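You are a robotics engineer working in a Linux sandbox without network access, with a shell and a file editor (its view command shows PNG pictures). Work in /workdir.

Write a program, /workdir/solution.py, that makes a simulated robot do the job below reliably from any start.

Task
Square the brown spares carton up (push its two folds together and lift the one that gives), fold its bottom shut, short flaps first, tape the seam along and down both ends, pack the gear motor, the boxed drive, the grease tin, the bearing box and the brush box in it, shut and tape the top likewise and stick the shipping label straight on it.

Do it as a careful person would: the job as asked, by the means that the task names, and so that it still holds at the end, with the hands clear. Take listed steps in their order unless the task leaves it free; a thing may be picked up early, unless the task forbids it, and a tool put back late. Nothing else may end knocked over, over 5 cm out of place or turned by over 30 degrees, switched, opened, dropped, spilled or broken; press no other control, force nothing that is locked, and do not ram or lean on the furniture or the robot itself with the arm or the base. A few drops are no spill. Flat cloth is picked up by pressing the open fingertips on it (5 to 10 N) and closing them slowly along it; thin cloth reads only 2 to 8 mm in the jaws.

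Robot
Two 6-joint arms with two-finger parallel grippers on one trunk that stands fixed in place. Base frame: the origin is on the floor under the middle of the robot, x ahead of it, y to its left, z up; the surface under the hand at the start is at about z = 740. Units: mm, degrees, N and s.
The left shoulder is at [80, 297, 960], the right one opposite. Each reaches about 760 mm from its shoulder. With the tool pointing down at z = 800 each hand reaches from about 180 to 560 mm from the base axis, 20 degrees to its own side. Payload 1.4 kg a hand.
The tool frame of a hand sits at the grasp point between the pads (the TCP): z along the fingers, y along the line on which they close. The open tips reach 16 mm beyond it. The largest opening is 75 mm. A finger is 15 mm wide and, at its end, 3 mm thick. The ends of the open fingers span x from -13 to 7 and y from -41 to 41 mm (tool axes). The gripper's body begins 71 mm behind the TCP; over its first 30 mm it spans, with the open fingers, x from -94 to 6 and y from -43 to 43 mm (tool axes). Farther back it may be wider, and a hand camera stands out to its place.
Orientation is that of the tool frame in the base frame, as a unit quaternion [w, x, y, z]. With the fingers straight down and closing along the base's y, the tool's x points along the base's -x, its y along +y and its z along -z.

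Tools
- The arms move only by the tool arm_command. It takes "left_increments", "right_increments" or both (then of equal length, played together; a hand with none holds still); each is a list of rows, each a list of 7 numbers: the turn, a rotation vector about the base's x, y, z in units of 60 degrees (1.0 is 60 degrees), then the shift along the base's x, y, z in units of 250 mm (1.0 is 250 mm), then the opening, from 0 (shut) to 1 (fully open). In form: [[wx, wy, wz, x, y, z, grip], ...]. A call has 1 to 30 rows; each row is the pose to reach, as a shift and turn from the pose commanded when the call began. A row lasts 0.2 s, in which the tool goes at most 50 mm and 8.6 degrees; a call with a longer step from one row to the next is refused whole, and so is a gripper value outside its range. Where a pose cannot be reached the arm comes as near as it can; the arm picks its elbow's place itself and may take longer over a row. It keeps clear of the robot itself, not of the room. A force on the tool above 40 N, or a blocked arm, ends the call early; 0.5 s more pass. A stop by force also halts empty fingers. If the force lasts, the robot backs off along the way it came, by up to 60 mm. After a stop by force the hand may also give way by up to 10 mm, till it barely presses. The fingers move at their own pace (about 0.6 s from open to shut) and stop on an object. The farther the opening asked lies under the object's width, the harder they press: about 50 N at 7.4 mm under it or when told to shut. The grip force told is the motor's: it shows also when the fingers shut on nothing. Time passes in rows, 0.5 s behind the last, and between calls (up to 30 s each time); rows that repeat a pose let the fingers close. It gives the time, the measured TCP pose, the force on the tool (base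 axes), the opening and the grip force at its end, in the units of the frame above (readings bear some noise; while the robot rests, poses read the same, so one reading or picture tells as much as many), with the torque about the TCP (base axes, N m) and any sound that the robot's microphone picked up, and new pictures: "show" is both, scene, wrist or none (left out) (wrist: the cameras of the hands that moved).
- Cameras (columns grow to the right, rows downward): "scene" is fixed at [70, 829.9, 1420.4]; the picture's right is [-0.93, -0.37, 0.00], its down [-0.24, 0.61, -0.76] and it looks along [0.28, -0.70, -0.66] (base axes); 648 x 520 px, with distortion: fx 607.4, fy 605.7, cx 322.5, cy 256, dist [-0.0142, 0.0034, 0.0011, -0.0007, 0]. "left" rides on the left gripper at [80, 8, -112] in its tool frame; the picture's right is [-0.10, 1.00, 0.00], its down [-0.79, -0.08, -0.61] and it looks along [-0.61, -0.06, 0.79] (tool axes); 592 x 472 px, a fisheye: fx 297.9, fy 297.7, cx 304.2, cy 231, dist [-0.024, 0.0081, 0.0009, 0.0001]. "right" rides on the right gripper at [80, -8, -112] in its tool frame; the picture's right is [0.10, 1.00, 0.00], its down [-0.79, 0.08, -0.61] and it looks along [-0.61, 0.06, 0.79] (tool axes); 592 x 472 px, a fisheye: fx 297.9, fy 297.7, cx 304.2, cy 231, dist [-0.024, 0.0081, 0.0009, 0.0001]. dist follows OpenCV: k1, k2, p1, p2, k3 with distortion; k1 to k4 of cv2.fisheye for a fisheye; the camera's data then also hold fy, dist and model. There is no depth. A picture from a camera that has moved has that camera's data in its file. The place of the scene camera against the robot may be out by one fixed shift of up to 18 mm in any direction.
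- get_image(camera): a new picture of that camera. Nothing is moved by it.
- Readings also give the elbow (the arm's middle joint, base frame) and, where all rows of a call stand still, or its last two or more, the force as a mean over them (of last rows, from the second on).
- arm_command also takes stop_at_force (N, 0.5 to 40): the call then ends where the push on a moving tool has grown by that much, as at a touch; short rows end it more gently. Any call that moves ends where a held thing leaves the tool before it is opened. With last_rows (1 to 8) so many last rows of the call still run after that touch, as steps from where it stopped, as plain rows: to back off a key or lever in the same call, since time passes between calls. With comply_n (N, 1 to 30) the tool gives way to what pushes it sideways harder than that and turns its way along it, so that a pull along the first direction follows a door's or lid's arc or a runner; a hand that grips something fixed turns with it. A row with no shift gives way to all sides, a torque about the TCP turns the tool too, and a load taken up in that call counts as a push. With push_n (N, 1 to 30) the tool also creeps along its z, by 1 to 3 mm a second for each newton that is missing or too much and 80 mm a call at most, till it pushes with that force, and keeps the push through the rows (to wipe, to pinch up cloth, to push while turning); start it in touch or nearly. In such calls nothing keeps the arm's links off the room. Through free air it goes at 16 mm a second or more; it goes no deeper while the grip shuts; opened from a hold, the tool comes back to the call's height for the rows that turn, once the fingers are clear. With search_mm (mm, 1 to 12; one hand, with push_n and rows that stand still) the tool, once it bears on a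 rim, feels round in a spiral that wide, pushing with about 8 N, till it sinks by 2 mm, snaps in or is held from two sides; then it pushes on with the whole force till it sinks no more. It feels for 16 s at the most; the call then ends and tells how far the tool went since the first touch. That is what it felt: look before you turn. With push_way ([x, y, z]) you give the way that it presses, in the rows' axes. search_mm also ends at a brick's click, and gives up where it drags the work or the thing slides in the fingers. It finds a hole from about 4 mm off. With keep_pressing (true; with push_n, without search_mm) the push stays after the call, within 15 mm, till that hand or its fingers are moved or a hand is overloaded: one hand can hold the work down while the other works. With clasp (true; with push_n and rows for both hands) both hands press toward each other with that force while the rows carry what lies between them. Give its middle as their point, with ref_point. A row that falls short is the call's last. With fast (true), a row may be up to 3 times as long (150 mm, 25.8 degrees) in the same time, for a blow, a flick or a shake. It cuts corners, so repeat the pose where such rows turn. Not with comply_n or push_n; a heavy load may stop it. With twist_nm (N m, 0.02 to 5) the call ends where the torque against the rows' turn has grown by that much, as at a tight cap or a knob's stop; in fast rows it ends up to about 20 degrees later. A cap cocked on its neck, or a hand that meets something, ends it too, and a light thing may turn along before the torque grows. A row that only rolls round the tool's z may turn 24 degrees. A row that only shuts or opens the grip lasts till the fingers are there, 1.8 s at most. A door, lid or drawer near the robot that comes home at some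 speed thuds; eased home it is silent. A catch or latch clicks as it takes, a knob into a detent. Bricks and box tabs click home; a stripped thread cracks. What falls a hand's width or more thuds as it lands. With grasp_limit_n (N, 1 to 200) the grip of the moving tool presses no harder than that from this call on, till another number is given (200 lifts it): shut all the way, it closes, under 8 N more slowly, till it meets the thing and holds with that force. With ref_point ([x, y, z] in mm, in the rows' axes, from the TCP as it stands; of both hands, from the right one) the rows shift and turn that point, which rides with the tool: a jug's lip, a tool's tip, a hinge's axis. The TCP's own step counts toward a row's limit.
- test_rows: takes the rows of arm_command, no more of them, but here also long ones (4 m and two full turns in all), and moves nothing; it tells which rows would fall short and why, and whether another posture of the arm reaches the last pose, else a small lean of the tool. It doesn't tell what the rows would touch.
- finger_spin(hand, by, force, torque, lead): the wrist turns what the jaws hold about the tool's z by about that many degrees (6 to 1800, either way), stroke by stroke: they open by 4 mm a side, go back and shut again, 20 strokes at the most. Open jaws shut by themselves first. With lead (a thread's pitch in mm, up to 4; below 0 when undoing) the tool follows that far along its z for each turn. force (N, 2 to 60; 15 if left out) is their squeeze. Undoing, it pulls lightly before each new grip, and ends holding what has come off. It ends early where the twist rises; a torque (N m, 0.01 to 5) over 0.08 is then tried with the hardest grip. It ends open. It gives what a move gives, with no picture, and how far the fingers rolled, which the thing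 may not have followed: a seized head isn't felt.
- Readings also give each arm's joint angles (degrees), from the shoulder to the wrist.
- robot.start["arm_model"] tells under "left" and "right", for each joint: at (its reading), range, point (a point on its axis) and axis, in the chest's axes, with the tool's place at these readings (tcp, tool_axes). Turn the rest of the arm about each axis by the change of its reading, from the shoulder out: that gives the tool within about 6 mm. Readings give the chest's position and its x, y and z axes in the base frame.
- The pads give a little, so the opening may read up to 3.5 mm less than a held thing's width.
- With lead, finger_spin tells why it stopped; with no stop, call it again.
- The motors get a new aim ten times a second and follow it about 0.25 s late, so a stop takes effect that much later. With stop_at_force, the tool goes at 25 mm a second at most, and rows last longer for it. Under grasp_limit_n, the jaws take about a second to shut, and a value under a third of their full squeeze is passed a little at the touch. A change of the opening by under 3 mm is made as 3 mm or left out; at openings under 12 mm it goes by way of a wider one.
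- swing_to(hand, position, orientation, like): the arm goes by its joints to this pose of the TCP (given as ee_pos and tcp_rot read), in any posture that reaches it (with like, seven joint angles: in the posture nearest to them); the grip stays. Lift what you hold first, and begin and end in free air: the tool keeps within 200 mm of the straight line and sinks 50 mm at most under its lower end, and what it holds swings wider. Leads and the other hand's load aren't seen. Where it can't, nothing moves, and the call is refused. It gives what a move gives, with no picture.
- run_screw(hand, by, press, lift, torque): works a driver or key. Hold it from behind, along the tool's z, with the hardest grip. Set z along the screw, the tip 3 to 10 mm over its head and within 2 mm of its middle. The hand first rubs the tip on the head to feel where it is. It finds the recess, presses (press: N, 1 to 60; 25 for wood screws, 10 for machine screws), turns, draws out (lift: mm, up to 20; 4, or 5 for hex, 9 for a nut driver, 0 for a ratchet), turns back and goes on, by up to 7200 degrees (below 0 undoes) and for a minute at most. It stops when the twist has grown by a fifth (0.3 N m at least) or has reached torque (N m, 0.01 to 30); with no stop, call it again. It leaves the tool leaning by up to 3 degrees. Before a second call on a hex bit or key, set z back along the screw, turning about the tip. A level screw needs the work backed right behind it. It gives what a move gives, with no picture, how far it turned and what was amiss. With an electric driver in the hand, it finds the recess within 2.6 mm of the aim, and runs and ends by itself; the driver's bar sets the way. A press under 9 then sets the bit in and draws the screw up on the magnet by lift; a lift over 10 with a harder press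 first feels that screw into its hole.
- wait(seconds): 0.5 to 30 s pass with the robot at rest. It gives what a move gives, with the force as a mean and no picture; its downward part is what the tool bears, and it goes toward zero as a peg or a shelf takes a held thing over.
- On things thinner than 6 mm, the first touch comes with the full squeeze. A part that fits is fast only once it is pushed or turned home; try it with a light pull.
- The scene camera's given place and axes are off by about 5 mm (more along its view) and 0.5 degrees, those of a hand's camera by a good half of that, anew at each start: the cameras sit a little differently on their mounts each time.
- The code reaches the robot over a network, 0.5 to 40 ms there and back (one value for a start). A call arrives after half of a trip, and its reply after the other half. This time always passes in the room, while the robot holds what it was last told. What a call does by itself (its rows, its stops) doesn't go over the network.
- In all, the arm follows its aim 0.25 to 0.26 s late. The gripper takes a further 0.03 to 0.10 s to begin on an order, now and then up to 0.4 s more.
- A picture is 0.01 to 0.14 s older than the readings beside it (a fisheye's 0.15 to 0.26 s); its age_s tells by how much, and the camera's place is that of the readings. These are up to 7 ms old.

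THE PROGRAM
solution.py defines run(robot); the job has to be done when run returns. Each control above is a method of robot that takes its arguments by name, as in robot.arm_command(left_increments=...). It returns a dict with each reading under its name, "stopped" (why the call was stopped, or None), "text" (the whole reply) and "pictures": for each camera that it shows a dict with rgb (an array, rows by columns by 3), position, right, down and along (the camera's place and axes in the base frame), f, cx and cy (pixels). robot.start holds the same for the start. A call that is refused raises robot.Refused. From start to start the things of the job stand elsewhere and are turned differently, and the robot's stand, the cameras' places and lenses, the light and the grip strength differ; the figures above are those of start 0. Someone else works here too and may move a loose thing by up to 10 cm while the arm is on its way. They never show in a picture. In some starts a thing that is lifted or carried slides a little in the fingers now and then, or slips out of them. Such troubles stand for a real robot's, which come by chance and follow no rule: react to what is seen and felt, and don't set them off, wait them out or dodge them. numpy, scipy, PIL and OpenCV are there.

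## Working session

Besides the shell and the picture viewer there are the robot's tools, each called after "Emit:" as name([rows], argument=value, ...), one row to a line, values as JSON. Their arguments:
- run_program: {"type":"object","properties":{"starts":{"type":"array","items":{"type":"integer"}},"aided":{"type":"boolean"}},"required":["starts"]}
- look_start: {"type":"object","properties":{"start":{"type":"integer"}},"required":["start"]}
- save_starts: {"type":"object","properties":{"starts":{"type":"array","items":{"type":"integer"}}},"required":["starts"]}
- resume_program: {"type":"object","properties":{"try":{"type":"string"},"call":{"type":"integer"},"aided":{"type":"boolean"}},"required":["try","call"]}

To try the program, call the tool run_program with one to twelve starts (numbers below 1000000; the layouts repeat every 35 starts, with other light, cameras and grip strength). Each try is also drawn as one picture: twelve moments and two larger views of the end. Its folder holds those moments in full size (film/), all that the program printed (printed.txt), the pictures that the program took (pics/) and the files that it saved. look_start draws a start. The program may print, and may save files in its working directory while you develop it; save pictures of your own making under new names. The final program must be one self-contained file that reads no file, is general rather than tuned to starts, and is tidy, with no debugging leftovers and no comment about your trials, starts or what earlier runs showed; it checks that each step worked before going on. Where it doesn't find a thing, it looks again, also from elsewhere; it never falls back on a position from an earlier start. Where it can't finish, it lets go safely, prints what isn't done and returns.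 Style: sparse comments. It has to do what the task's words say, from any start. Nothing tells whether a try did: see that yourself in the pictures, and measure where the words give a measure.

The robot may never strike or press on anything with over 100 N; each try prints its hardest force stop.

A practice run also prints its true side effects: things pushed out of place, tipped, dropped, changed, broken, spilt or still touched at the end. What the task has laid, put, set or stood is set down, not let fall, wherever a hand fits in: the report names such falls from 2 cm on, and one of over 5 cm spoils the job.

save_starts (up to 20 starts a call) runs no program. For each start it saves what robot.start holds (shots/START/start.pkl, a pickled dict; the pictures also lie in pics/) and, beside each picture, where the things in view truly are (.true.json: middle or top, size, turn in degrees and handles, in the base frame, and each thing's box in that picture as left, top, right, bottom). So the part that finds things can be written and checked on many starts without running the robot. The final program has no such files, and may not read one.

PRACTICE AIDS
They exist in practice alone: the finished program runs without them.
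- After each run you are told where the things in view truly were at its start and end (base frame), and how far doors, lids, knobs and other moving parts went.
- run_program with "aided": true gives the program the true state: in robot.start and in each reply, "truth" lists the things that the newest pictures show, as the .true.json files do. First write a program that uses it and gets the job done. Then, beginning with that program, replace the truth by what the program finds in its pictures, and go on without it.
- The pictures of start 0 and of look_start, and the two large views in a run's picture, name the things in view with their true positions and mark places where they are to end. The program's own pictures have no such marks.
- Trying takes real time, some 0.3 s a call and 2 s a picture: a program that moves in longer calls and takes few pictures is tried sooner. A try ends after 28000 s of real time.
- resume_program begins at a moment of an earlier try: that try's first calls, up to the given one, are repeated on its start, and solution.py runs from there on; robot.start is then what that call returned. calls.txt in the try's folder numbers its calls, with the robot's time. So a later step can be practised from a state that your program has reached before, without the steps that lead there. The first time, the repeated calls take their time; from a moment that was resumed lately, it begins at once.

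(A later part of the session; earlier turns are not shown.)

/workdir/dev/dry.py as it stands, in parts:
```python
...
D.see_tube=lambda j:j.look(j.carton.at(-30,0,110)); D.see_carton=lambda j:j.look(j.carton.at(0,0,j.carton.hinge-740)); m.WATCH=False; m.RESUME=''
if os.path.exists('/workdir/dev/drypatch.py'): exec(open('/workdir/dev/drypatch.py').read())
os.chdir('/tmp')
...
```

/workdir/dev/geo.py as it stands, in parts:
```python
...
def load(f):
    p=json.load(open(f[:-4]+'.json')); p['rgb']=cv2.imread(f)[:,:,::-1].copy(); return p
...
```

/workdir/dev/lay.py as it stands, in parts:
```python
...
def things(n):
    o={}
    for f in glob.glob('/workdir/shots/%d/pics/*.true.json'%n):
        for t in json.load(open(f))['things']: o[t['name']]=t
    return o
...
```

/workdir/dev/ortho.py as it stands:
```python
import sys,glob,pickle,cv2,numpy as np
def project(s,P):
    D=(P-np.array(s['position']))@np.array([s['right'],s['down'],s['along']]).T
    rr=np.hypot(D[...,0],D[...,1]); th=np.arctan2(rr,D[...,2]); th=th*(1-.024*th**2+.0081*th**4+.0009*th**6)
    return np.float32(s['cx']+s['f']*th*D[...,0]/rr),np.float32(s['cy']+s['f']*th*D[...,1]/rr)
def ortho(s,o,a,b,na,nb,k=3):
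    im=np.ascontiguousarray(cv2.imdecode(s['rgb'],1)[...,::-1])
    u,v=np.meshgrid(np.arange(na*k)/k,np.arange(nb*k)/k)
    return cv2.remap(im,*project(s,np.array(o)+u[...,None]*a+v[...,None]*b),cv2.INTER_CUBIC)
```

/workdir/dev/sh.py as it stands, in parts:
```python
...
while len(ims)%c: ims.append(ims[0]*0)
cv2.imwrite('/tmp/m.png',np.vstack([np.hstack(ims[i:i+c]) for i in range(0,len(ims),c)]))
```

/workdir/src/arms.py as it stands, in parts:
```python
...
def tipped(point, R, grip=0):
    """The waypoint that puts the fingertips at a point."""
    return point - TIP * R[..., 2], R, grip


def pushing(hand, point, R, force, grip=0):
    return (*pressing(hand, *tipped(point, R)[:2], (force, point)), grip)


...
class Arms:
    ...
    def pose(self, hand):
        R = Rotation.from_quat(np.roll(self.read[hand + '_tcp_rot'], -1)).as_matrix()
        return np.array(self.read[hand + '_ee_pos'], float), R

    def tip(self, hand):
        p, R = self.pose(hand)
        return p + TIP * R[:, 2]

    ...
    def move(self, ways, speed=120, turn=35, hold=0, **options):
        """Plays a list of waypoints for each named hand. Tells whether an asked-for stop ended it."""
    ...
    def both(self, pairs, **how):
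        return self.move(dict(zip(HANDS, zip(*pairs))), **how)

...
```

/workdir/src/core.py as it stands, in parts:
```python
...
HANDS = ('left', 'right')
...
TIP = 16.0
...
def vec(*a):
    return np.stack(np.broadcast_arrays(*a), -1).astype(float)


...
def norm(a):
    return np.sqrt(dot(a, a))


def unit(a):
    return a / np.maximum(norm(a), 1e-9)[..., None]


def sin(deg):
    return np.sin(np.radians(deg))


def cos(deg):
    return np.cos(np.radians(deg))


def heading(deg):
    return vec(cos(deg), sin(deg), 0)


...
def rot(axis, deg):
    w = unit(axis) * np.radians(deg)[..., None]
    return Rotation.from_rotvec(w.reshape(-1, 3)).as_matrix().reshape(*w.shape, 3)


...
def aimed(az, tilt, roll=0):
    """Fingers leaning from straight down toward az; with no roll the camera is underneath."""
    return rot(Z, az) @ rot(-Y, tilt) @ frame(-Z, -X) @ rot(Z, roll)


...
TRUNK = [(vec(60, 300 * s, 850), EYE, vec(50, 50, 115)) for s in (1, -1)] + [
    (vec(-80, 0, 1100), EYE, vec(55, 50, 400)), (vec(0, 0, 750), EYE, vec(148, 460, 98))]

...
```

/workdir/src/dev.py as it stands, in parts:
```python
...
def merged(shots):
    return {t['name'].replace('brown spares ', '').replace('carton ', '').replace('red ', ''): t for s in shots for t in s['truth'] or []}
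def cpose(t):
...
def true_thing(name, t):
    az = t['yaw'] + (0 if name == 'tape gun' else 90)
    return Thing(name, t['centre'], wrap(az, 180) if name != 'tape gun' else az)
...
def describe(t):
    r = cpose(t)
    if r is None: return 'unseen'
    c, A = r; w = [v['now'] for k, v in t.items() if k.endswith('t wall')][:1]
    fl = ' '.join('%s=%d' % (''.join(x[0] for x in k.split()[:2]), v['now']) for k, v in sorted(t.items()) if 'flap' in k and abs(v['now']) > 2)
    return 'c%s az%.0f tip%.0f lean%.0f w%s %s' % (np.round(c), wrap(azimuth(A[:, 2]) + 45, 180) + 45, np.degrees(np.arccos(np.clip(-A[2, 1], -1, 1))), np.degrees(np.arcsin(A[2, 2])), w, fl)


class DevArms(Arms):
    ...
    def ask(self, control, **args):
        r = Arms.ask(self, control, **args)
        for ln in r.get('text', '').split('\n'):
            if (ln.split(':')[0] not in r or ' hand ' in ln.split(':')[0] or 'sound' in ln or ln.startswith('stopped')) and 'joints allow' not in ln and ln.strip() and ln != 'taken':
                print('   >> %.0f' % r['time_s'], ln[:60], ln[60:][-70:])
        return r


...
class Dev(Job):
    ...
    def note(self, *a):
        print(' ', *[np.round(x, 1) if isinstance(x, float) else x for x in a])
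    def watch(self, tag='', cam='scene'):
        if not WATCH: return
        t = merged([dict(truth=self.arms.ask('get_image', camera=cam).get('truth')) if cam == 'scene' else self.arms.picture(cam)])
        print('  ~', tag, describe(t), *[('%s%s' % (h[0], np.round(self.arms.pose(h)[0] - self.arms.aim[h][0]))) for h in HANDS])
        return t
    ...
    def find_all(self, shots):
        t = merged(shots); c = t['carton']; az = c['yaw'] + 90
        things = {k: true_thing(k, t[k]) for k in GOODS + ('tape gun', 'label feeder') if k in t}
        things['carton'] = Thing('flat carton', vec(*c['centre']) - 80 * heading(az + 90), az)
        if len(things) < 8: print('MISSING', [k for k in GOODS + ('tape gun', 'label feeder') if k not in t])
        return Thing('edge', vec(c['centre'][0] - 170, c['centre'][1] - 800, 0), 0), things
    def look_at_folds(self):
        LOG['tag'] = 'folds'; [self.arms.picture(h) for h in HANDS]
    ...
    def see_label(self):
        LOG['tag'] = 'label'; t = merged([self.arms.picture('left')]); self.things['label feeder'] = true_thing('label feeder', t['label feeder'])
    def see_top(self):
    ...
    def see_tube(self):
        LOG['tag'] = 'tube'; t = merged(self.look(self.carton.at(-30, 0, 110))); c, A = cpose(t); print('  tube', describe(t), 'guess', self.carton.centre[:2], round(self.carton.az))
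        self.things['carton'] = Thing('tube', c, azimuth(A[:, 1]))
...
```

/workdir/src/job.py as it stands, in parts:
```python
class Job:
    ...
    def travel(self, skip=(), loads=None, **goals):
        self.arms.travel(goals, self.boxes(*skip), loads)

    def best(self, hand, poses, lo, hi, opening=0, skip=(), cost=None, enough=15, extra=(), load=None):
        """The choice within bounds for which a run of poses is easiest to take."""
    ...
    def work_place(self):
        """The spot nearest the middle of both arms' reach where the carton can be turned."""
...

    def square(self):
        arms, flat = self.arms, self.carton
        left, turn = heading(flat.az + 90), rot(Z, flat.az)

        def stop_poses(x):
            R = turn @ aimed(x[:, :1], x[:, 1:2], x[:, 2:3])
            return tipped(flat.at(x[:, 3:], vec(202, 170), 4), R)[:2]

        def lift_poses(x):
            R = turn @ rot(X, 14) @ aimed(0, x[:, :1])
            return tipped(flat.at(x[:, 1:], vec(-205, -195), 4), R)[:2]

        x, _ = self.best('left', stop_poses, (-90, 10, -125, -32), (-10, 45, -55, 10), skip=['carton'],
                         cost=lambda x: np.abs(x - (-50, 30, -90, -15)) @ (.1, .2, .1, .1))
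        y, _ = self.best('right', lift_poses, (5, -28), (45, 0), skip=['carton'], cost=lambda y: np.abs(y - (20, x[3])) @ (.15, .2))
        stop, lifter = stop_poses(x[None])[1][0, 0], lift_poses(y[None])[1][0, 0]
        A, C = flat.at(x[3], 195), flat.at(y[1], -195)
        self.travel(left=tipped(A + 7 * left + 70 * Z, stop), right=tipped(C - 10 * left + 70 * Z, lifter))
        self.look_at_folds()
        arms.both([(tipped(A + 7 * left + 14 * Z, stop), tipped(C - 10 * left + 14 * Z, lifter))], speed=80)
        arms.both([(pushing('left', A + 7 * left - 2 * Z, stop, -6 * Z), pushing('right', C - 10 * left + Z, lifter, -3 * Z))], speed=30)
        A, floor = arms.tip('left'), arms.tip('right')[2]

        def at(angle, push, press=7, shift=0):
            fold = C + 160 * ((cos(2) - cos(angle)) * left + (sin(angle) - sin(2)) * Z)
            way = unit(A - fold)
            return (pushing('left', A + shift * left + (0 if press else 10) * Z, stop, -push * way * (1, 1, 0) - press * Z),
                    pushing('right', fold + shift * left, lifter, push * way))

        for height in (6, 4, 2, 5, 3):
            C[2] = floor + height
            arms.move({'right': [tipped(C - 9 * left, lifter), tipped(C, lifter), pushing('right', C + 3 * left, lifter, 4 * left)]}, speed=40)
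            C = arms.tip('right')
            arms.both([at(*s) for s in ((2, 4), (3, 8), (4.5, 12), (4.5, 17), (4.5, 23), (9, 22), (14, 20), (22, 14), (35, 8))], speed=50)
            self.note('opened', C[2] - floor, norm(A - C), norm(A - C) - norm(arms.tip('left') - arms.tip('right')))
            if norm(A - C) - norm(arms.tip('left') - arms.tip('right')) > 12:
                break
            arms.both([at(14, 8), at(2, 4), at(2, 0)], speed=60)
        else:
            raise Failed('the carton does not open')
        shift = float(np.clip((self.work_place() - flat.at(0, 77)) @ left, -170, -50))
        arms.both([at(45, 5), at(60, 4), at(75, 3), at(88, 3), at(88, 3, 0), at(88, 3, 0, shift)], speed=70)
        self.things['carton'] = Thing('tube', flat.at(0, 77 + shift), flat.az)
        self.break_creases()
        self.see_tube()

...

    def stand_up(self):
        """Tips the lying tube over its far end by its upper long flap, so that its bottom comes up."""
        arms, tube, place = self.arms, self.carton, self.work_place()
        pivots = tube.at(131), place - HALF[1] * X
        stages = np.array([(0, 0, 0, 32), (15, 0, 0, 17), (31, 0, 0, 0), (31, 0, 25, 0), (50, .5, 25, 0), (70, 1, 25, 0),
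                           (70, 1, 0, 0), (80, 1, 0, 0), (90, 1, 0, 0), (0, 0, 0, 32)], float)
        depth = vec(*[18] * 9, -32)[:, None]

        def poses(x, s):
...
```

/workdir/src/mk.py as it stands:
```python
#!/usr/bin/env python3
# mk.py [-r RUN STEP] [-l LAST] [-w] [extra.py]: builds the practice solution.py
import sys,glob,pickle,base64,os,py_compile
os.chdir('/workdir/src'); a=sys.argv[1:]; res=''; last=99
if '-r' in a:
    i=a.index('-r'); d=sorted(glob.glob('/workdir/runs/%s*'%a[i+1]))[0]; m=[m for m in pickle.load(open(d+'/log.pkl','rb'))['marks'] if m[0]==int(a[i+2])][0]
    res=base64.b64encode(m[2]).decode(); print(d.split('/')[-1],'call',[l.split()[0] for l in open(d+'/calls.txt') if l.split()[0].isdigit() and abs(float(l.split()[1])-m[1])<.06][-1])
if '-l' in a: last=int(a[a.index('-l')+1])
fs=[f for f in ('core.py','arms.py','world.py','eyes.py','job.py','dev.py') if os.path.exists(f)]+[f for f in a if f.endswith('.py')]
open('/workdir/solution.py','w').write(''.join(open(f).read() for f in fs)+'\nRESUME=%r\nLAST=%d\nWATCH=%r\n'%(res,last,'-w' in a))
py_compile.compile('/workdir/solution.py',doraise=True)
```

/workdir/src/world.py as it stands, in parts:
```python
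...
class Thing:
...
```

View /workdir/runs/096_start9/film.png

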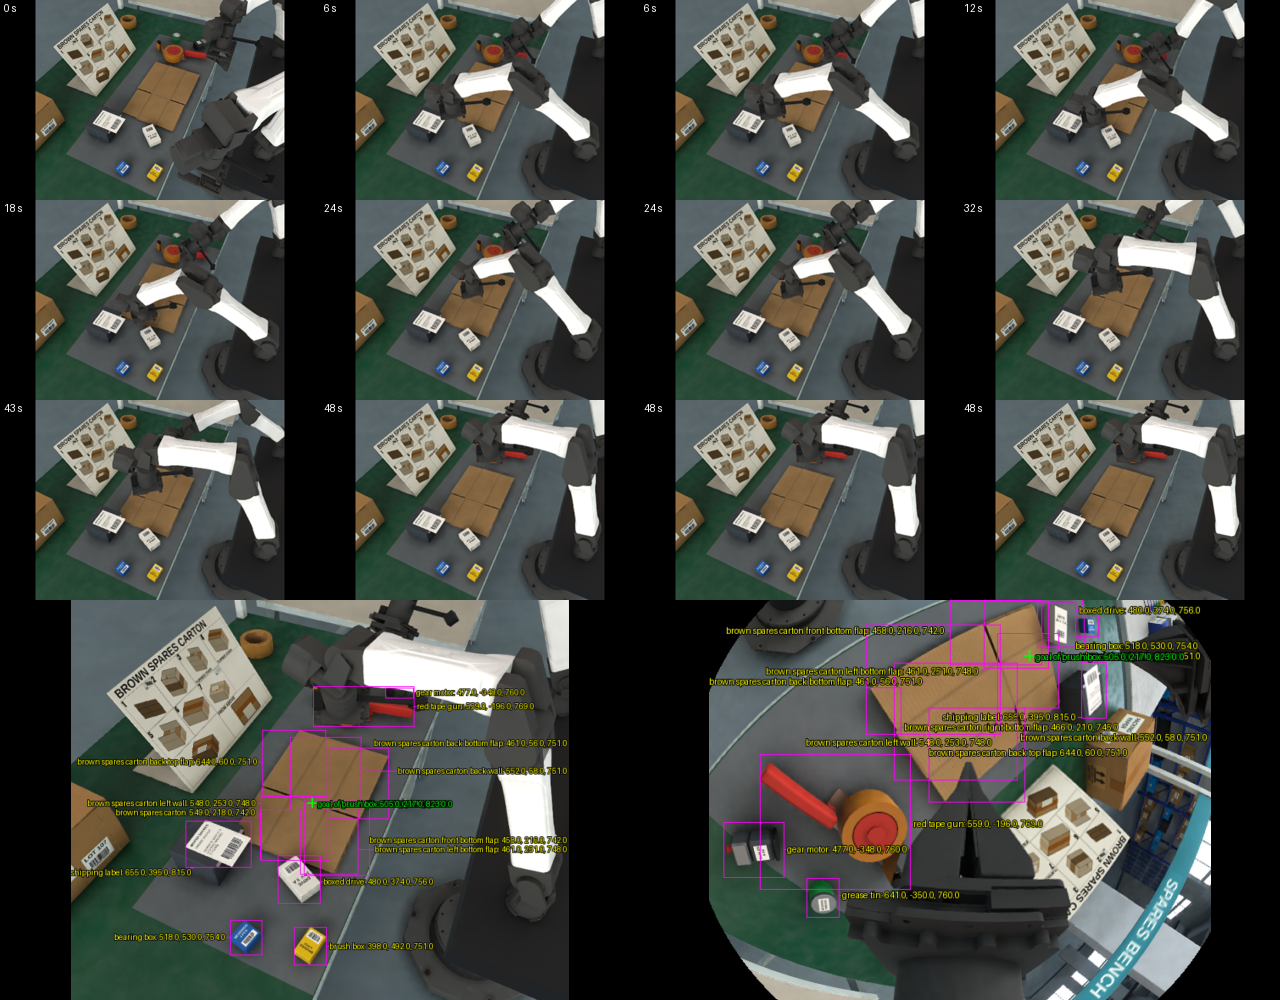

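```bash
cd /workdir/src; python3 - <<'E'
s=open('job.py').read()
a=s.index("    def square(self):"); b=s.index("    def stand_up(self):")
s=s[:a]+'''    def square(self):
        """The left fingertips stop one fold. The right jaws, astride the other, push and lift it, and bend the tube well past square."""
        arms, flat = self.arms, self.carton
        left, turn = heading(flat.az + 90), rot(Z, flat.az)

        def stop_poses(x):
            return tipped(flat.at(x[:, 2:], vec(204, 204, 175), vec(3, -18, 3)), turn @ rot(-X, x[:, :1]) @ aimed(0, x[:, 1:2] + vec(0, -4, 0)))[:2]

        def astride(angle, slant, lean, start):
            """The fold, and the point between the fingertips, their axes and their opening, when the walls stand at an angle."""
            fold = start + 162 * ((cos(2) - cos(angle))[..., None] * left + (sin(angle) - sin(2))[..., None] * Z)
            opening = np.interp(angle, (15, 30, 45, 88), (32, 27, 27, 55))
            depth = np.interp(angle, (15, 45, 65, 90, 112, 136), (3, 24, 28, 27, 18, 11))
            aside = np.interp(angle, (45, 65, 90), (13.5, 8, 0)) + np.interp(angle, (15, 30), (2.5, 0))
            S = turn @ rot(X, np.interp(angle, (15, 50, 90, 136), (0, 1, 1, 1)) * (np.minimum(45, 90 - angle / 2) - slant) + slant)
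            return fold, fold + aside[..., None] * S[..., 1] - depth[..., None] * S[..., 2], S @ aimed(0, lean), opening / 75

        def lift_poses(x):
            return tipped(*astride(vec(2, 2, 45, 90), x[:, :1], x[:, 1:2], flat.at(x[:, 2:], vec(-207, -170, -198, -198), 3))[1:3])[:2]

        x, room = self.best('left', stop_poses, (27, -5, -30), (42, 40, 15), skip=['carton'], cost=lambda x: np.abs(x - (32, 12, -5)) @ (.2, .1, .1))
        y, more = self.best('right', lift_poses, (25, 0, -30), (45, 40, 15), 40, ['carton'], lambda y: np.abs(y - (38, 10, x[2])) @ (.2, .15, .2))
        self.note('square', x, room, y, more)
        stop = stop_poses(x[None])[1][0, 0]
        A, C = flat.at(x[2], 206, 2), flat.at(y[2], -208, 3)

        def at(angle, push, press=0, stand=9, by=0 * Z):
            fold, point, R, grip = astride(np.float64(angle), *y[:2], C)
            way = unit(A - fold)
            return (pushing('left', A + by, stop, -push * way * (1, 1, 0) - stand * Z),
                    pushing('right', point + by, R, push * way - press * Z, grip))

        def tips():
            p, R = arms.pose('right')
            return arms.tip('left'), p + TIP * R[:, 2] - arms.opening('right') / 2 * R[:, 1]

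        self.travel(**dict(zip(HANDS, at(2, 0, 0, 0, 70 * Z))))
        self.look_at_folds()
        arms.both([at(2, 0, 0, 0, 14 * Z)], speed=80)
        arms.both([at(2, 0, 3, 7, -2 * Z)], speed=30)
        A, C = tips()
        C = C + 12 * left
        arms.move({'right': [at(2, 5, 2)[1]]}, speed=30)
        A, C = tips()
        span = norm(A - C)
        self.note('span', span, (A - flat.centre) @ turn, (C - flat.centre) @ turn)
        for stage in ((3, 9), (5, 13), (8, 17), (12, 20), (18, 18), (30, 10), (45, 7), (65, 5), (88, 3.5)):
            arms.both([at(*stage)], speed=50)
            self.note(stage, (tips()[0] - A) @ turn, (tips()[1] - C) @ turn, span - norm(np.subtract(*tips())), describe(merged([dict(truth=arms.ask('get_image', camera='right').get('truth'))]))[-30:])
        shift = float(np.clip((self.work_place() - flat.at(0, 77)) @ left, -170, -50)) * left
        arms.both([at(88, 3.5, 0, 0, 10 * Z), at(88, 3.5, 0, 0, 10 * Z + shift), at(90, 3, 9, 0, shift)], speed=70)
        self.things['carton'] = Thing('tube', flat.at(0, 77) + shift, flat.az)
        self.watch('shifted')
        p, R, _ = arms.aim['left']
        arms.move({'left': [(p + 30 * left + 25 * Z, R, 0), (p + 60 * left + 200 * Z - 40 * turn[:, 0], R, 0),
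                            (p + 150 * left + 220 * Z - 60 * turn[:, 0], R, 0)]}, speed=180)

        def bend(angle, push, press, by=0):
            _, point, R, grip = astride(np.float64(angle), *y[:2], C)
            return pushing('right', point + shift + by, R, push * left - press * Z, grip)

        arms.move({'right': [bend(100, 2.5, 9), bend(112, 1.5, 8), bend(124, 1, 7), bend(136, 1, 9)]}, speed=60)
        arms.ask('wait', seconds=8)
        arms.move({'right': [bend(124, 0, 3), bend(112, 0, 2), bend(100, 0, 1), bend(88, 0, 0), bend(88, 0, 0, 60 * Z - 50 * left)]}, speed=80)
        self.see_tube()

'''+s[b:]
open('job.py','w').write(s)
s=open('core.py').read()
s=s.replace("vec(148, 460, 98))]","vec(162, 460, 112))]")
open('core.py','w').write(s)
s=open('dev.py').read()
s=s.replace("t = merged(shots); c = t['carton']; az = c['yaw'] + 90\n","""t = merged(shots); c, A = cpose({k: v for k, v in t.items() if k in ('front top flap', 'front bottom flap', 'carton')}) or (None, None)
        f = t.get('carton') or t['inside top']; az = f['yaw'] + 90; c = dict(centre=vec(*f['centre']) + 45 * heading(az) * ('carton' not in t))
        t.setdefault('label feeder', dict(t['shipping label'], centre=vec(*t['shipping label']['centre']) + 26 * heading(t['shipping label']['yaw'] + 90)))
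""").replace("t = merged(shots); c, A = cpose({k: v for k, v in t.items() if k in ('front top flap', 'front bottom flap', 'carton')}) or (None, None)","t = merged(shots)")
s=s.replace("self.things['label feeder'] = true_thing('label feeder', t['label feeder'])","l = t['shipping label']; self.things['label feeder'] = true_thing('label feeder', dict(l, centre=vec(*l['centre']) + 26 * heading(l['yaw'] + 90)))")
open('dev.py','w').write(s)
E
./mk.py -l 2; cd ..; cat > dev/survey.py <<'E'
# collects the survey truth and pictures of the runs into data/
import glob,pickle,re
for d in sorted(glob.glob('/workdir/runs/*')):
    if int(d.split('/')[-1][:3])<96: continue
    try: L=[s for s in pickle.load(open(d+'/log.pkl','rb'))['shots'] if s['tag']=='look round']
    except Exception: continue
    if L: pickle.dump(L,open('/workdir/data/survey%d.pkl'%(int(d.split('start')[-1])%35),'wb'))
E
python3 dev/survey.py; python3 dev/dry.py 0 7 2 8 9 2>&1 | grep -E "==|square|REACH|FAIL|Error|line"
```

```text
== start 0
[1] square the carton t=2
  square [32.  -5.  13.5] 15.1 [25.  20.5 13.6] -0.8
== start 7
[1] square the carton t=3
  square [27.   6.7 -2.1] 15.0 [36.7  4.4 -1.8] 15.1
== start 2
[1] square the carton t=3
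  square [27.  23.1 11.5] 3.1 [26.5 15.4 11.5] 15.1
== start 8
[1] square the carton t=3
  square [32.  40.  -5.1] 15.1 [25.1 14.9 -5.1] -19.7
  !! REACH ('square the carton', 'right') 0 [ 550. -205.  854.] [  4.  71.  24.  80.  65. -13.]
  !! REACH ('folds', 'right') 0 [ 530. -209.  789.] [  3.  79.  24.  81.  62. -15.]
== start 9
[1] square the carton t=3
  square [27.1 10.2  1.6] -5.4 [ 36.4  40.  -30. ] 3.5
```

```bash
cd /workdir; cat > /tmp/a.py <<'E'
import sys; sys.path.insert(0,'/workdir/dev')
from ortho import *
ims=[]
for n in (0,1,2,3,4,7,8,9,11,12):
    L=pickle.load(open('/workdir/data/survey%d.pkl'%n,'rb'))
    o=[ortho(s,(900,750,740),np.array([0,-1,0])/.5,np.array([-1,0,0])/.5,750,420,1) for s in L]
    im=np.hstack([o[0][:,:375],o[1][:,375:]]); im=np.ascontiguousarray(im)
    for x in range(100,900,100): cv2.putText(im,str(x),(0,int((900-x)*.5)+3),0,.3,(0,255,255)); cv2.line(im,(370,int((900-x)*.5)),(380,int((900-x)*.5)),(0,255,255))
    cv2.putText(im,str(n),(700,20),0,.7,(0,0,255),2); ims.append(cv2.resize(im,None,fx=.8,fy=.8,interpolation=cv2.INTER_AREA))
ims+= [ims[0]*0]*2
cv2.imwrite('/tmp/m.png',np.vstack([np.hstack(ims[i:i+3]) for i in range(0,12,3)]))
E
python3 /tmp/a.py; python3 - <<'E'
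import pickle,cv2,numpy as np
L=pickle.load(open('/workdir/data/survey8.pkl','rb'))
im=[cv2.imdecode(s['rgb'],1)[::-1,::-1,::-1] for s in L]
cv2.imwrite('/tmp/m1.png',np.vstack([np.hstack(im[:2]),np.hstack(im[2:])]))
E
```

```text
(no output)
```

View /tmp/m.png

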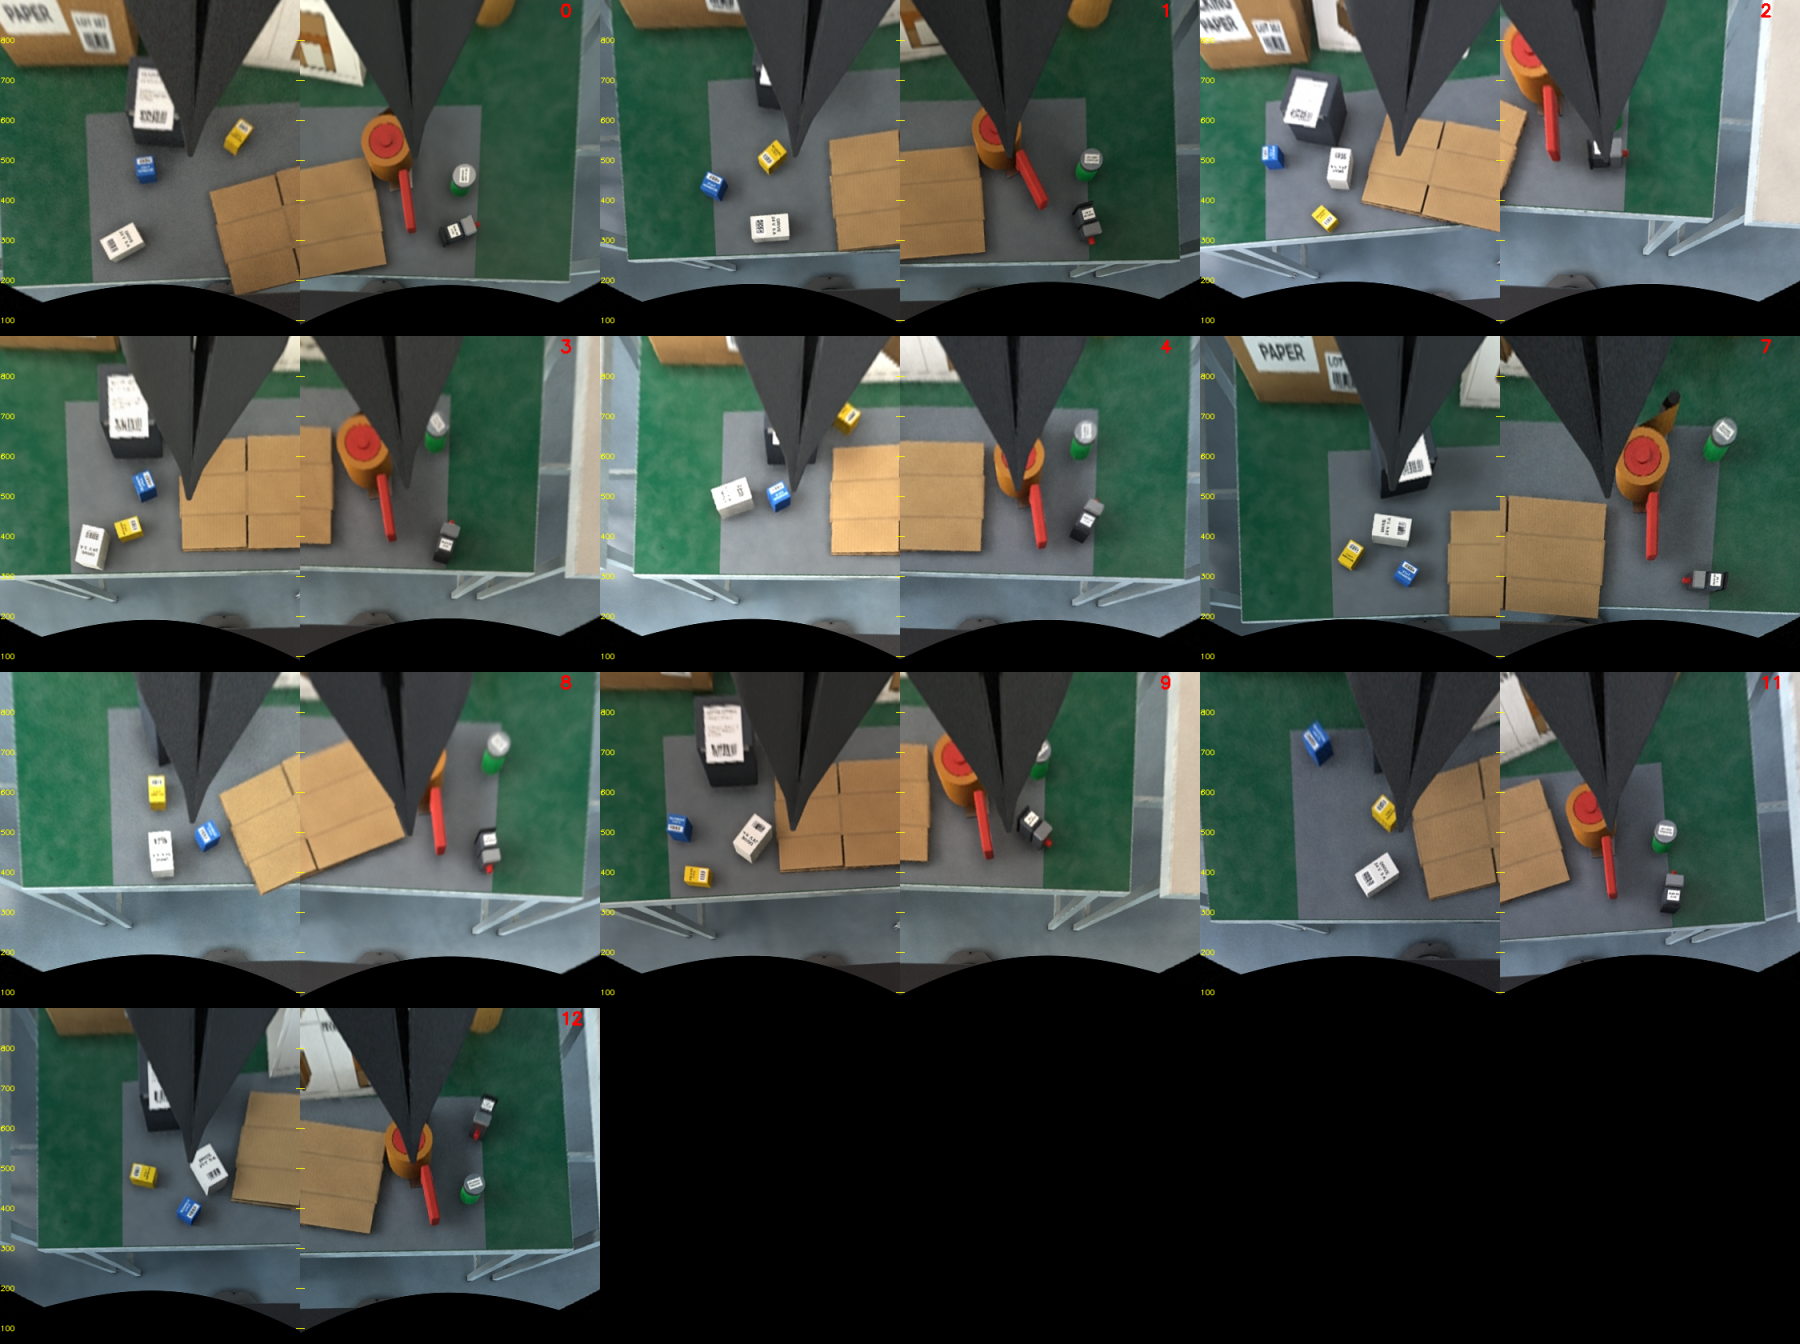

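View /tmp/m1.png

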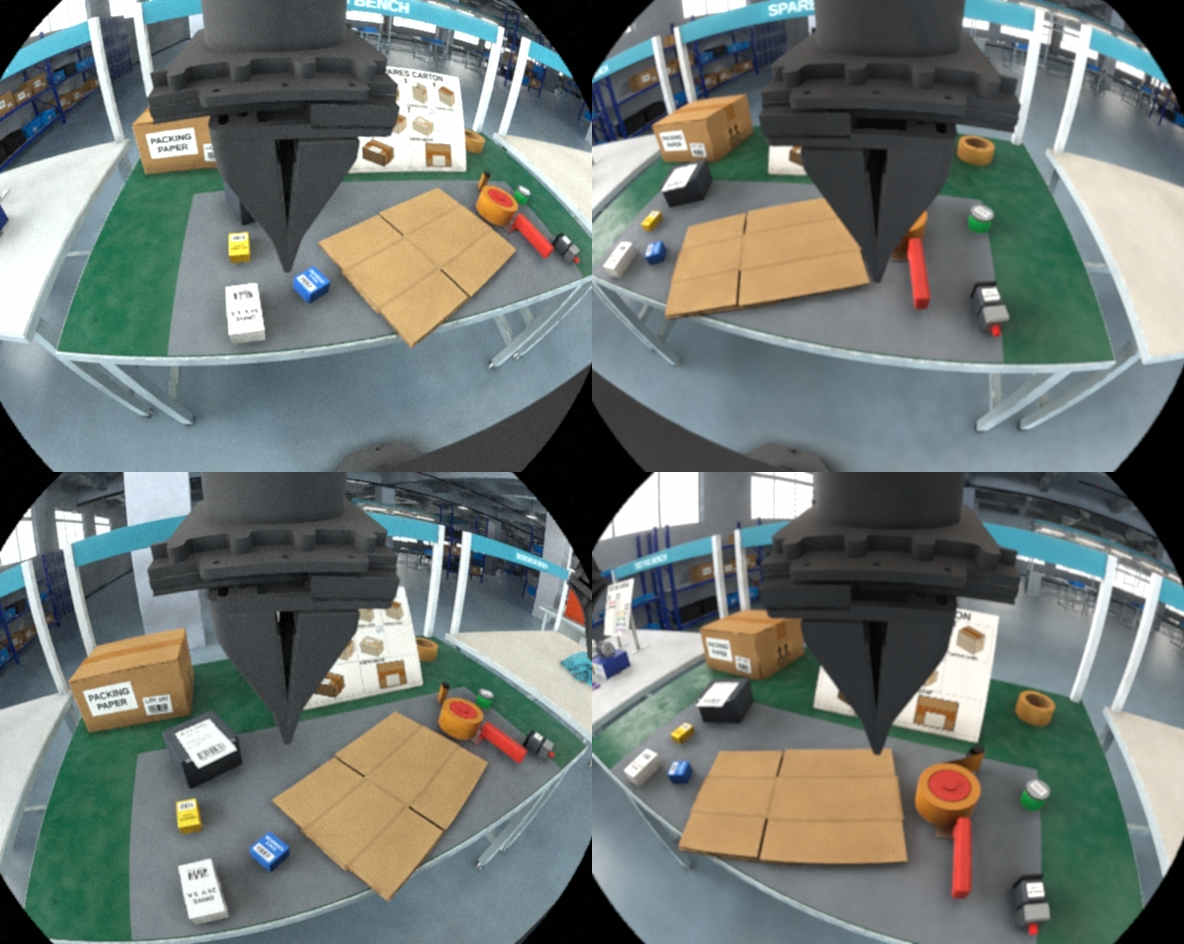

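```bash
cd /workdir; cat > /tmp/a.py <<'E'
import pickle,cv2,numpy as np
ims=[]
for n in (0,1,2,3,4,6,7,8,9,10,11,12):
    L=pickle.load(open('/workdir/data/survey%d.pkl'%n,'rb'))
    H=np.zeros((300,400,3)); C=np.zeros((300,400))
    for s in L[2:]:
        im=cv2.GaussianBlur(np.float32(cv2.imdecode(s['rgb'],1)),(0,0),.8)
        l=np.log(im+6); g=np.median(l[420:465,260:350].reshape(-1,3),0); g-=g.mean()
        print(n,s['hand'],im.shape,'grip',np.round(np.median(im[420:465,260:350].reshape(-1,3),0)),end=' ')
        l=l-g; sub=slice(0,230)
        a=(l[...,0]-l[...,2])[sub]; b=(l[...,1]-(l[...,0]+l[...,2])/2)[sub]
        m=(abs(a)<.2)&(abs(b)<.08)&(im[sub].mean(-1)>30); print('grey',np.round(np.median(a[m]),2),np.round(np.median(b[m]),2),np.round(np.median(im[sub].mean(-1)[m])),end=' | ')
        i=np.clip((150-b*110).astype(int),0,299); j=np.clip((180+a*75).astype(int),0,399)
        np.add.at(H,(i,j),im[sub]); np.add.at(C,(i,j),1)
    print()
    o=(H/np.maximum(C,1)[...,None])[...,::-1]; o=o/np.maximum(o.max(-1,keepdims=True),1)*255*np.clip(np.log(C+1)/3,0,1)[...,None]; o=np.ascontiguousarray(np.uint8(o))
    for a in (-2,-1,0,1,2): cv2.line(o,(int(180+a*75),0),(int(180+a*75),299),(70,70,70))
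    for b in (-1,-.5,0,.5,1): cv2.line(o,(0,int(150-b*110)),(399,int(150-b*110)),(70,70,70))
    cv2.putText(o,str(n),(5,20),0,.6,(255,255,255)); ims.append(o)
cv2.imwrite('/tmp/m.png',np.vstack([np.hstack(ims[i:i+4]) for i in range(0,12,4)]))
print({k:v for k,v in s.items() if k not in('rgb','truth','belief','poses')})
E
python3 /tmp/a.py
```

```text
0 left (472, 592, 3) grip [54. 54. 51.] grey -0.04 0.0 107.0 | 0 right (472, 592, 3) grip [35. 37. 36.] grey -0.01 -0.0 88.0 | 
1 left (472, 592, 3) grip [58. 60. 61.] grey -0.02 0.02 100.0 | 1 right (472, 592, 3) grip [30. 31. 31.] grey -0.01 0.01 87.0 | 
2 left (472, 592, 3) grip [71. 73. 79.] grey -0.03 0.02 139.0 | 2 right (472, 592, 3) grip [35. 37. 39.] grey 0.0 0.02 106.0 | 
3 left (472, 592, 3) grip [73. 75. 72.] grey -0.02 -0.01 123.0 | 3 right (472, 592, 3) grip [39. 40. 39.] grey -0.0 -0.0 99.0 | 
4 left (472, 592, 3) grip [78. 80. 81.] grey -0.02 0.0 161.0 | 4 right (472, 592, 3) grip [40. 42. 43.] grey -0.02 0.01 108.0 | 
6 left (472, 592, 3) grip [61. 66. 69.] grey -0.0 0.01 126.0 | 6 right (472, 592, 3) grip [43. 46. 50.] grey 0.0 0.01 109.0 | 
7 left (472, 592, 3) grip [49. 54. 57.] grey -0.0 0.01 90.0 | 7 right (472, 592, 3) grip [29. 32. 34.] grey -0.0 0.01 93.0 | 
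8 left (472, 592, 3) grip [59. 63. 66.] grey -0.0 0.01 124.0 | 8 right (472, 592, 3) grip [41. 43. 44.] grey 0.0 0.01 125.0 | 
9 left (472, 592, 3) grip [46. 46. 45.] grey -0.03 -0.0 96.0 | 9 right (472, 592, 3) grip [32. 32. 31.] grey -0.0 0.0 90.0 | 
10 left (472, 592, 3) grip [44. 50. 53.] grey -0.02 0.01 96.0 | 10 right (472, 592, 3) grip [33. 36. 38.] grey -0.02 0.01 88.0 | 
11 left (472, 592, 3) grip [54. 55. 57.] grey -0.09 0.01 92.0 | 11 right (472, 592, 3) grip [45. 46. 49.] grey -0.05 0.01 104.0 | 
12 left (472, 592, 3) grip [44. 51. 56.] grey -0.0 0.01 93.0 | 12 right (472, 592, 3) grip [37. 42. 45.] grey 0.01 0.01 102.0 | 
{'position': array([ 252.8, -258.3, 1152.9]), 'right': array([-0.2953,  0.955 , -0.0293]), 'down': array([0.5061, 0.1823, 0.8429]), 'along': array([ 0.8103,  0.234 , -0.5371]), 'f': 297.9, 'cx': 304.2, 'cy': 231.0, 'fy': 297.7, 'dist': array([-0.024 ,  0.0081,  0.0009,  0.0001]), 'model': 'fisheye', 'age_s': 0.184, 'hand': 'right', 'time': 2.8, 'tag': 'look round'}
```

View /tmp/m.png

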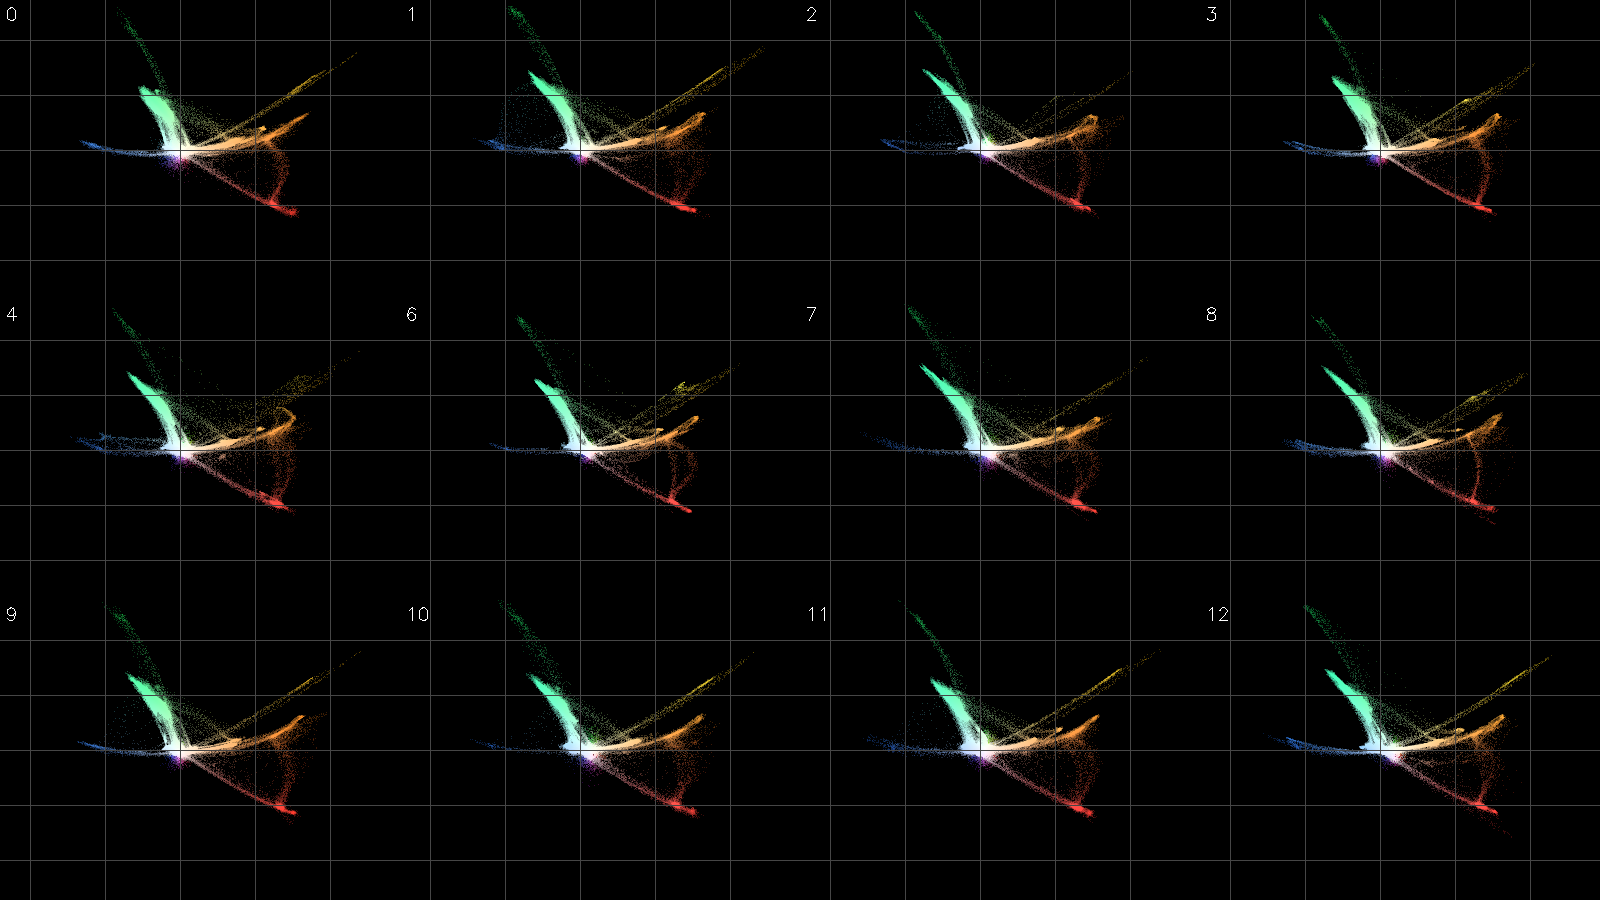

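```bash
cd /workdir; python3 - <<'E'
import glob,pickle,collections
for d in sorted(glob.glob('runs/*')):
    try: L=pickle.load(open(d+'/log.pkl','rb'))['shots']
    except Exception: continue
    c=collections.Counter(s['tag'] for s in L)
    if 62<=int(d[5:8])<=92 and c: print(d[5:8],dict(c),end='; ')
E
python3 - <<'E'
import glob,pickle,cv2,numpy as np
seen={}
for d in sorted(glob.glob('/workdir/runs/07[1-9]*')+glob.glob('/workdir/runs/08*')):
    try: L=pickle.load(open(d+'/log.pkl','rb'))['shots']
    except Exception: continue
    for s in L:
        if s['tag'] in('gear motor','boxed drive','grease tin','bearing box','brush box','gun'): seen.setdefault(s['tag'],[]).append(s)
S=[v[-1] for v in seen.values()]+[seen['gear motor'][-2],seen['gun'][0]]
ims=[cv2.imdecode(s['rgb'],1)[::-1,::-1,::-1][110:,96:496] for s in S]
cv2.imwrite('/tmp/m.png',np.vstack([np.hstack(ims[i:i+4]) for i in (0,4)]))
E
```

```text
062 {'lying': 2}; 063 {'lying': 2}; 065 {'lying': 2}; 066 {'lying': 2}; 070 {'lying': 2}; 071 {'carton': 4}; 072 {'carton': 4, 'gear motor': 1}; 073 {'boxed drive': 1, 'carton': 6, 'grease tin': 1, 'bearing box': 1, 'brush box': 1}; 074 {'brush box': 2}; 075 {'boxed drive': 2, 'carton': 12, 'grease tin': 2, 'bearing box': 2, 'brush box': 4, 'find': 2}; 078 {'carton': 2}; 079 {'start a long top flap': 1, 'carton': 2}; 080 {'carton': 6, 'gun': 1, 'aim': 4}; 081 {'exp': 3}; 082 {'exp': 2, 'gun': 11}; 083 {'gun': 5}; 084 {'gun': 3}; 085 {'gun': 4}; 086 {'gun': 11}; 087 {'gun': 4}; 088 {'gun': 7}; 089 {'gun': 7}; 090 {'gun': 5, 'side': 5, 'x': 2}; 091 {'gun': 5, 'side': 5, 'x': 1}; 092 {'look round': 4, 'folds': 2, 'tube': 2, 'carton': 8, 'gun': 2, 'aim': 2}; Traceback (most recent call last):
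  File "<stdin>", line 8, in <module>
IndexError: list index out of range
```

View /tmp/m.png

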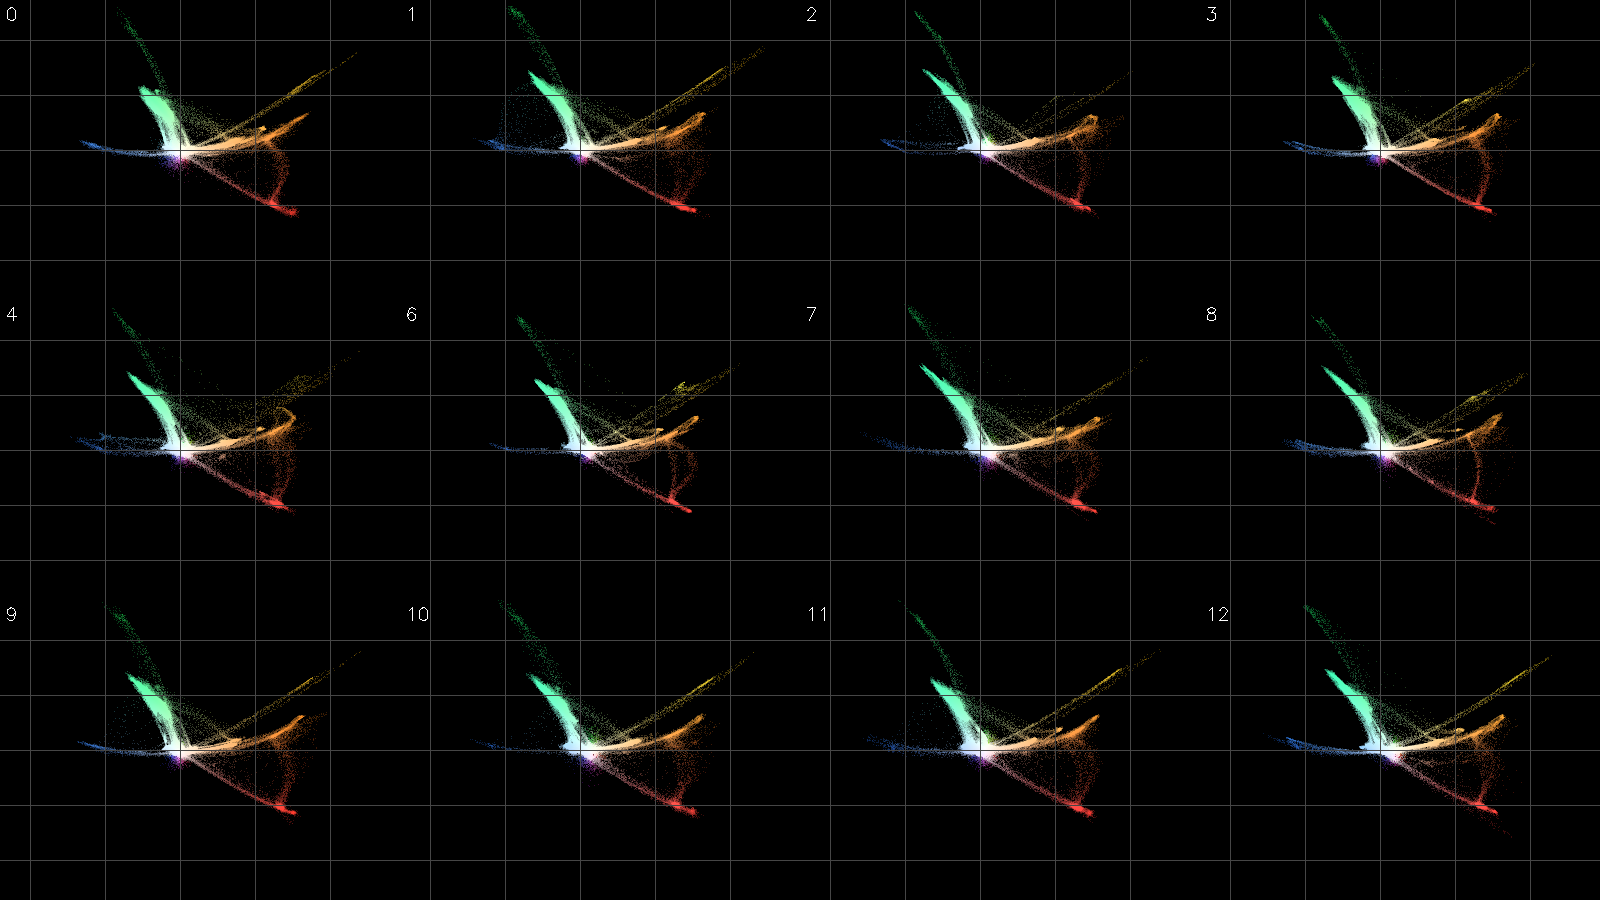

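```bash
cd /workdir; python3 - <<'E'
import glob,pickle,cv2,numpy as np
seen={}
for d in sorted(glob.glob('/workdir/runs/07[1-9]*')+glob.glob('/workdir/runs/080*')+glob.glob('/workdir/runs/092*')):
    try: L=pickle.load(open(d+'/log.pkl','rb'))['shots']
    except Exception: continue
    for s in L:
        if s['tag'] in('gear motor','boxed drive','grease tin','bearing box','brush box','gun','aim'): seen.setdefault(s['tag'],[]).append(s)
S=[v[-1] for v in seen.values()]+[seen['gun'][-2]]
ims=[cv2.imdecode(s['rgb'],1)[::-1,::-1,::-1][110:,96:496] for s in S]
cv2.imwrite('/tmp/m.png',np.vstack([np.hstack(ims[i:i+4]) for i in (0,4)]))
E
```

```text
(no output)
```

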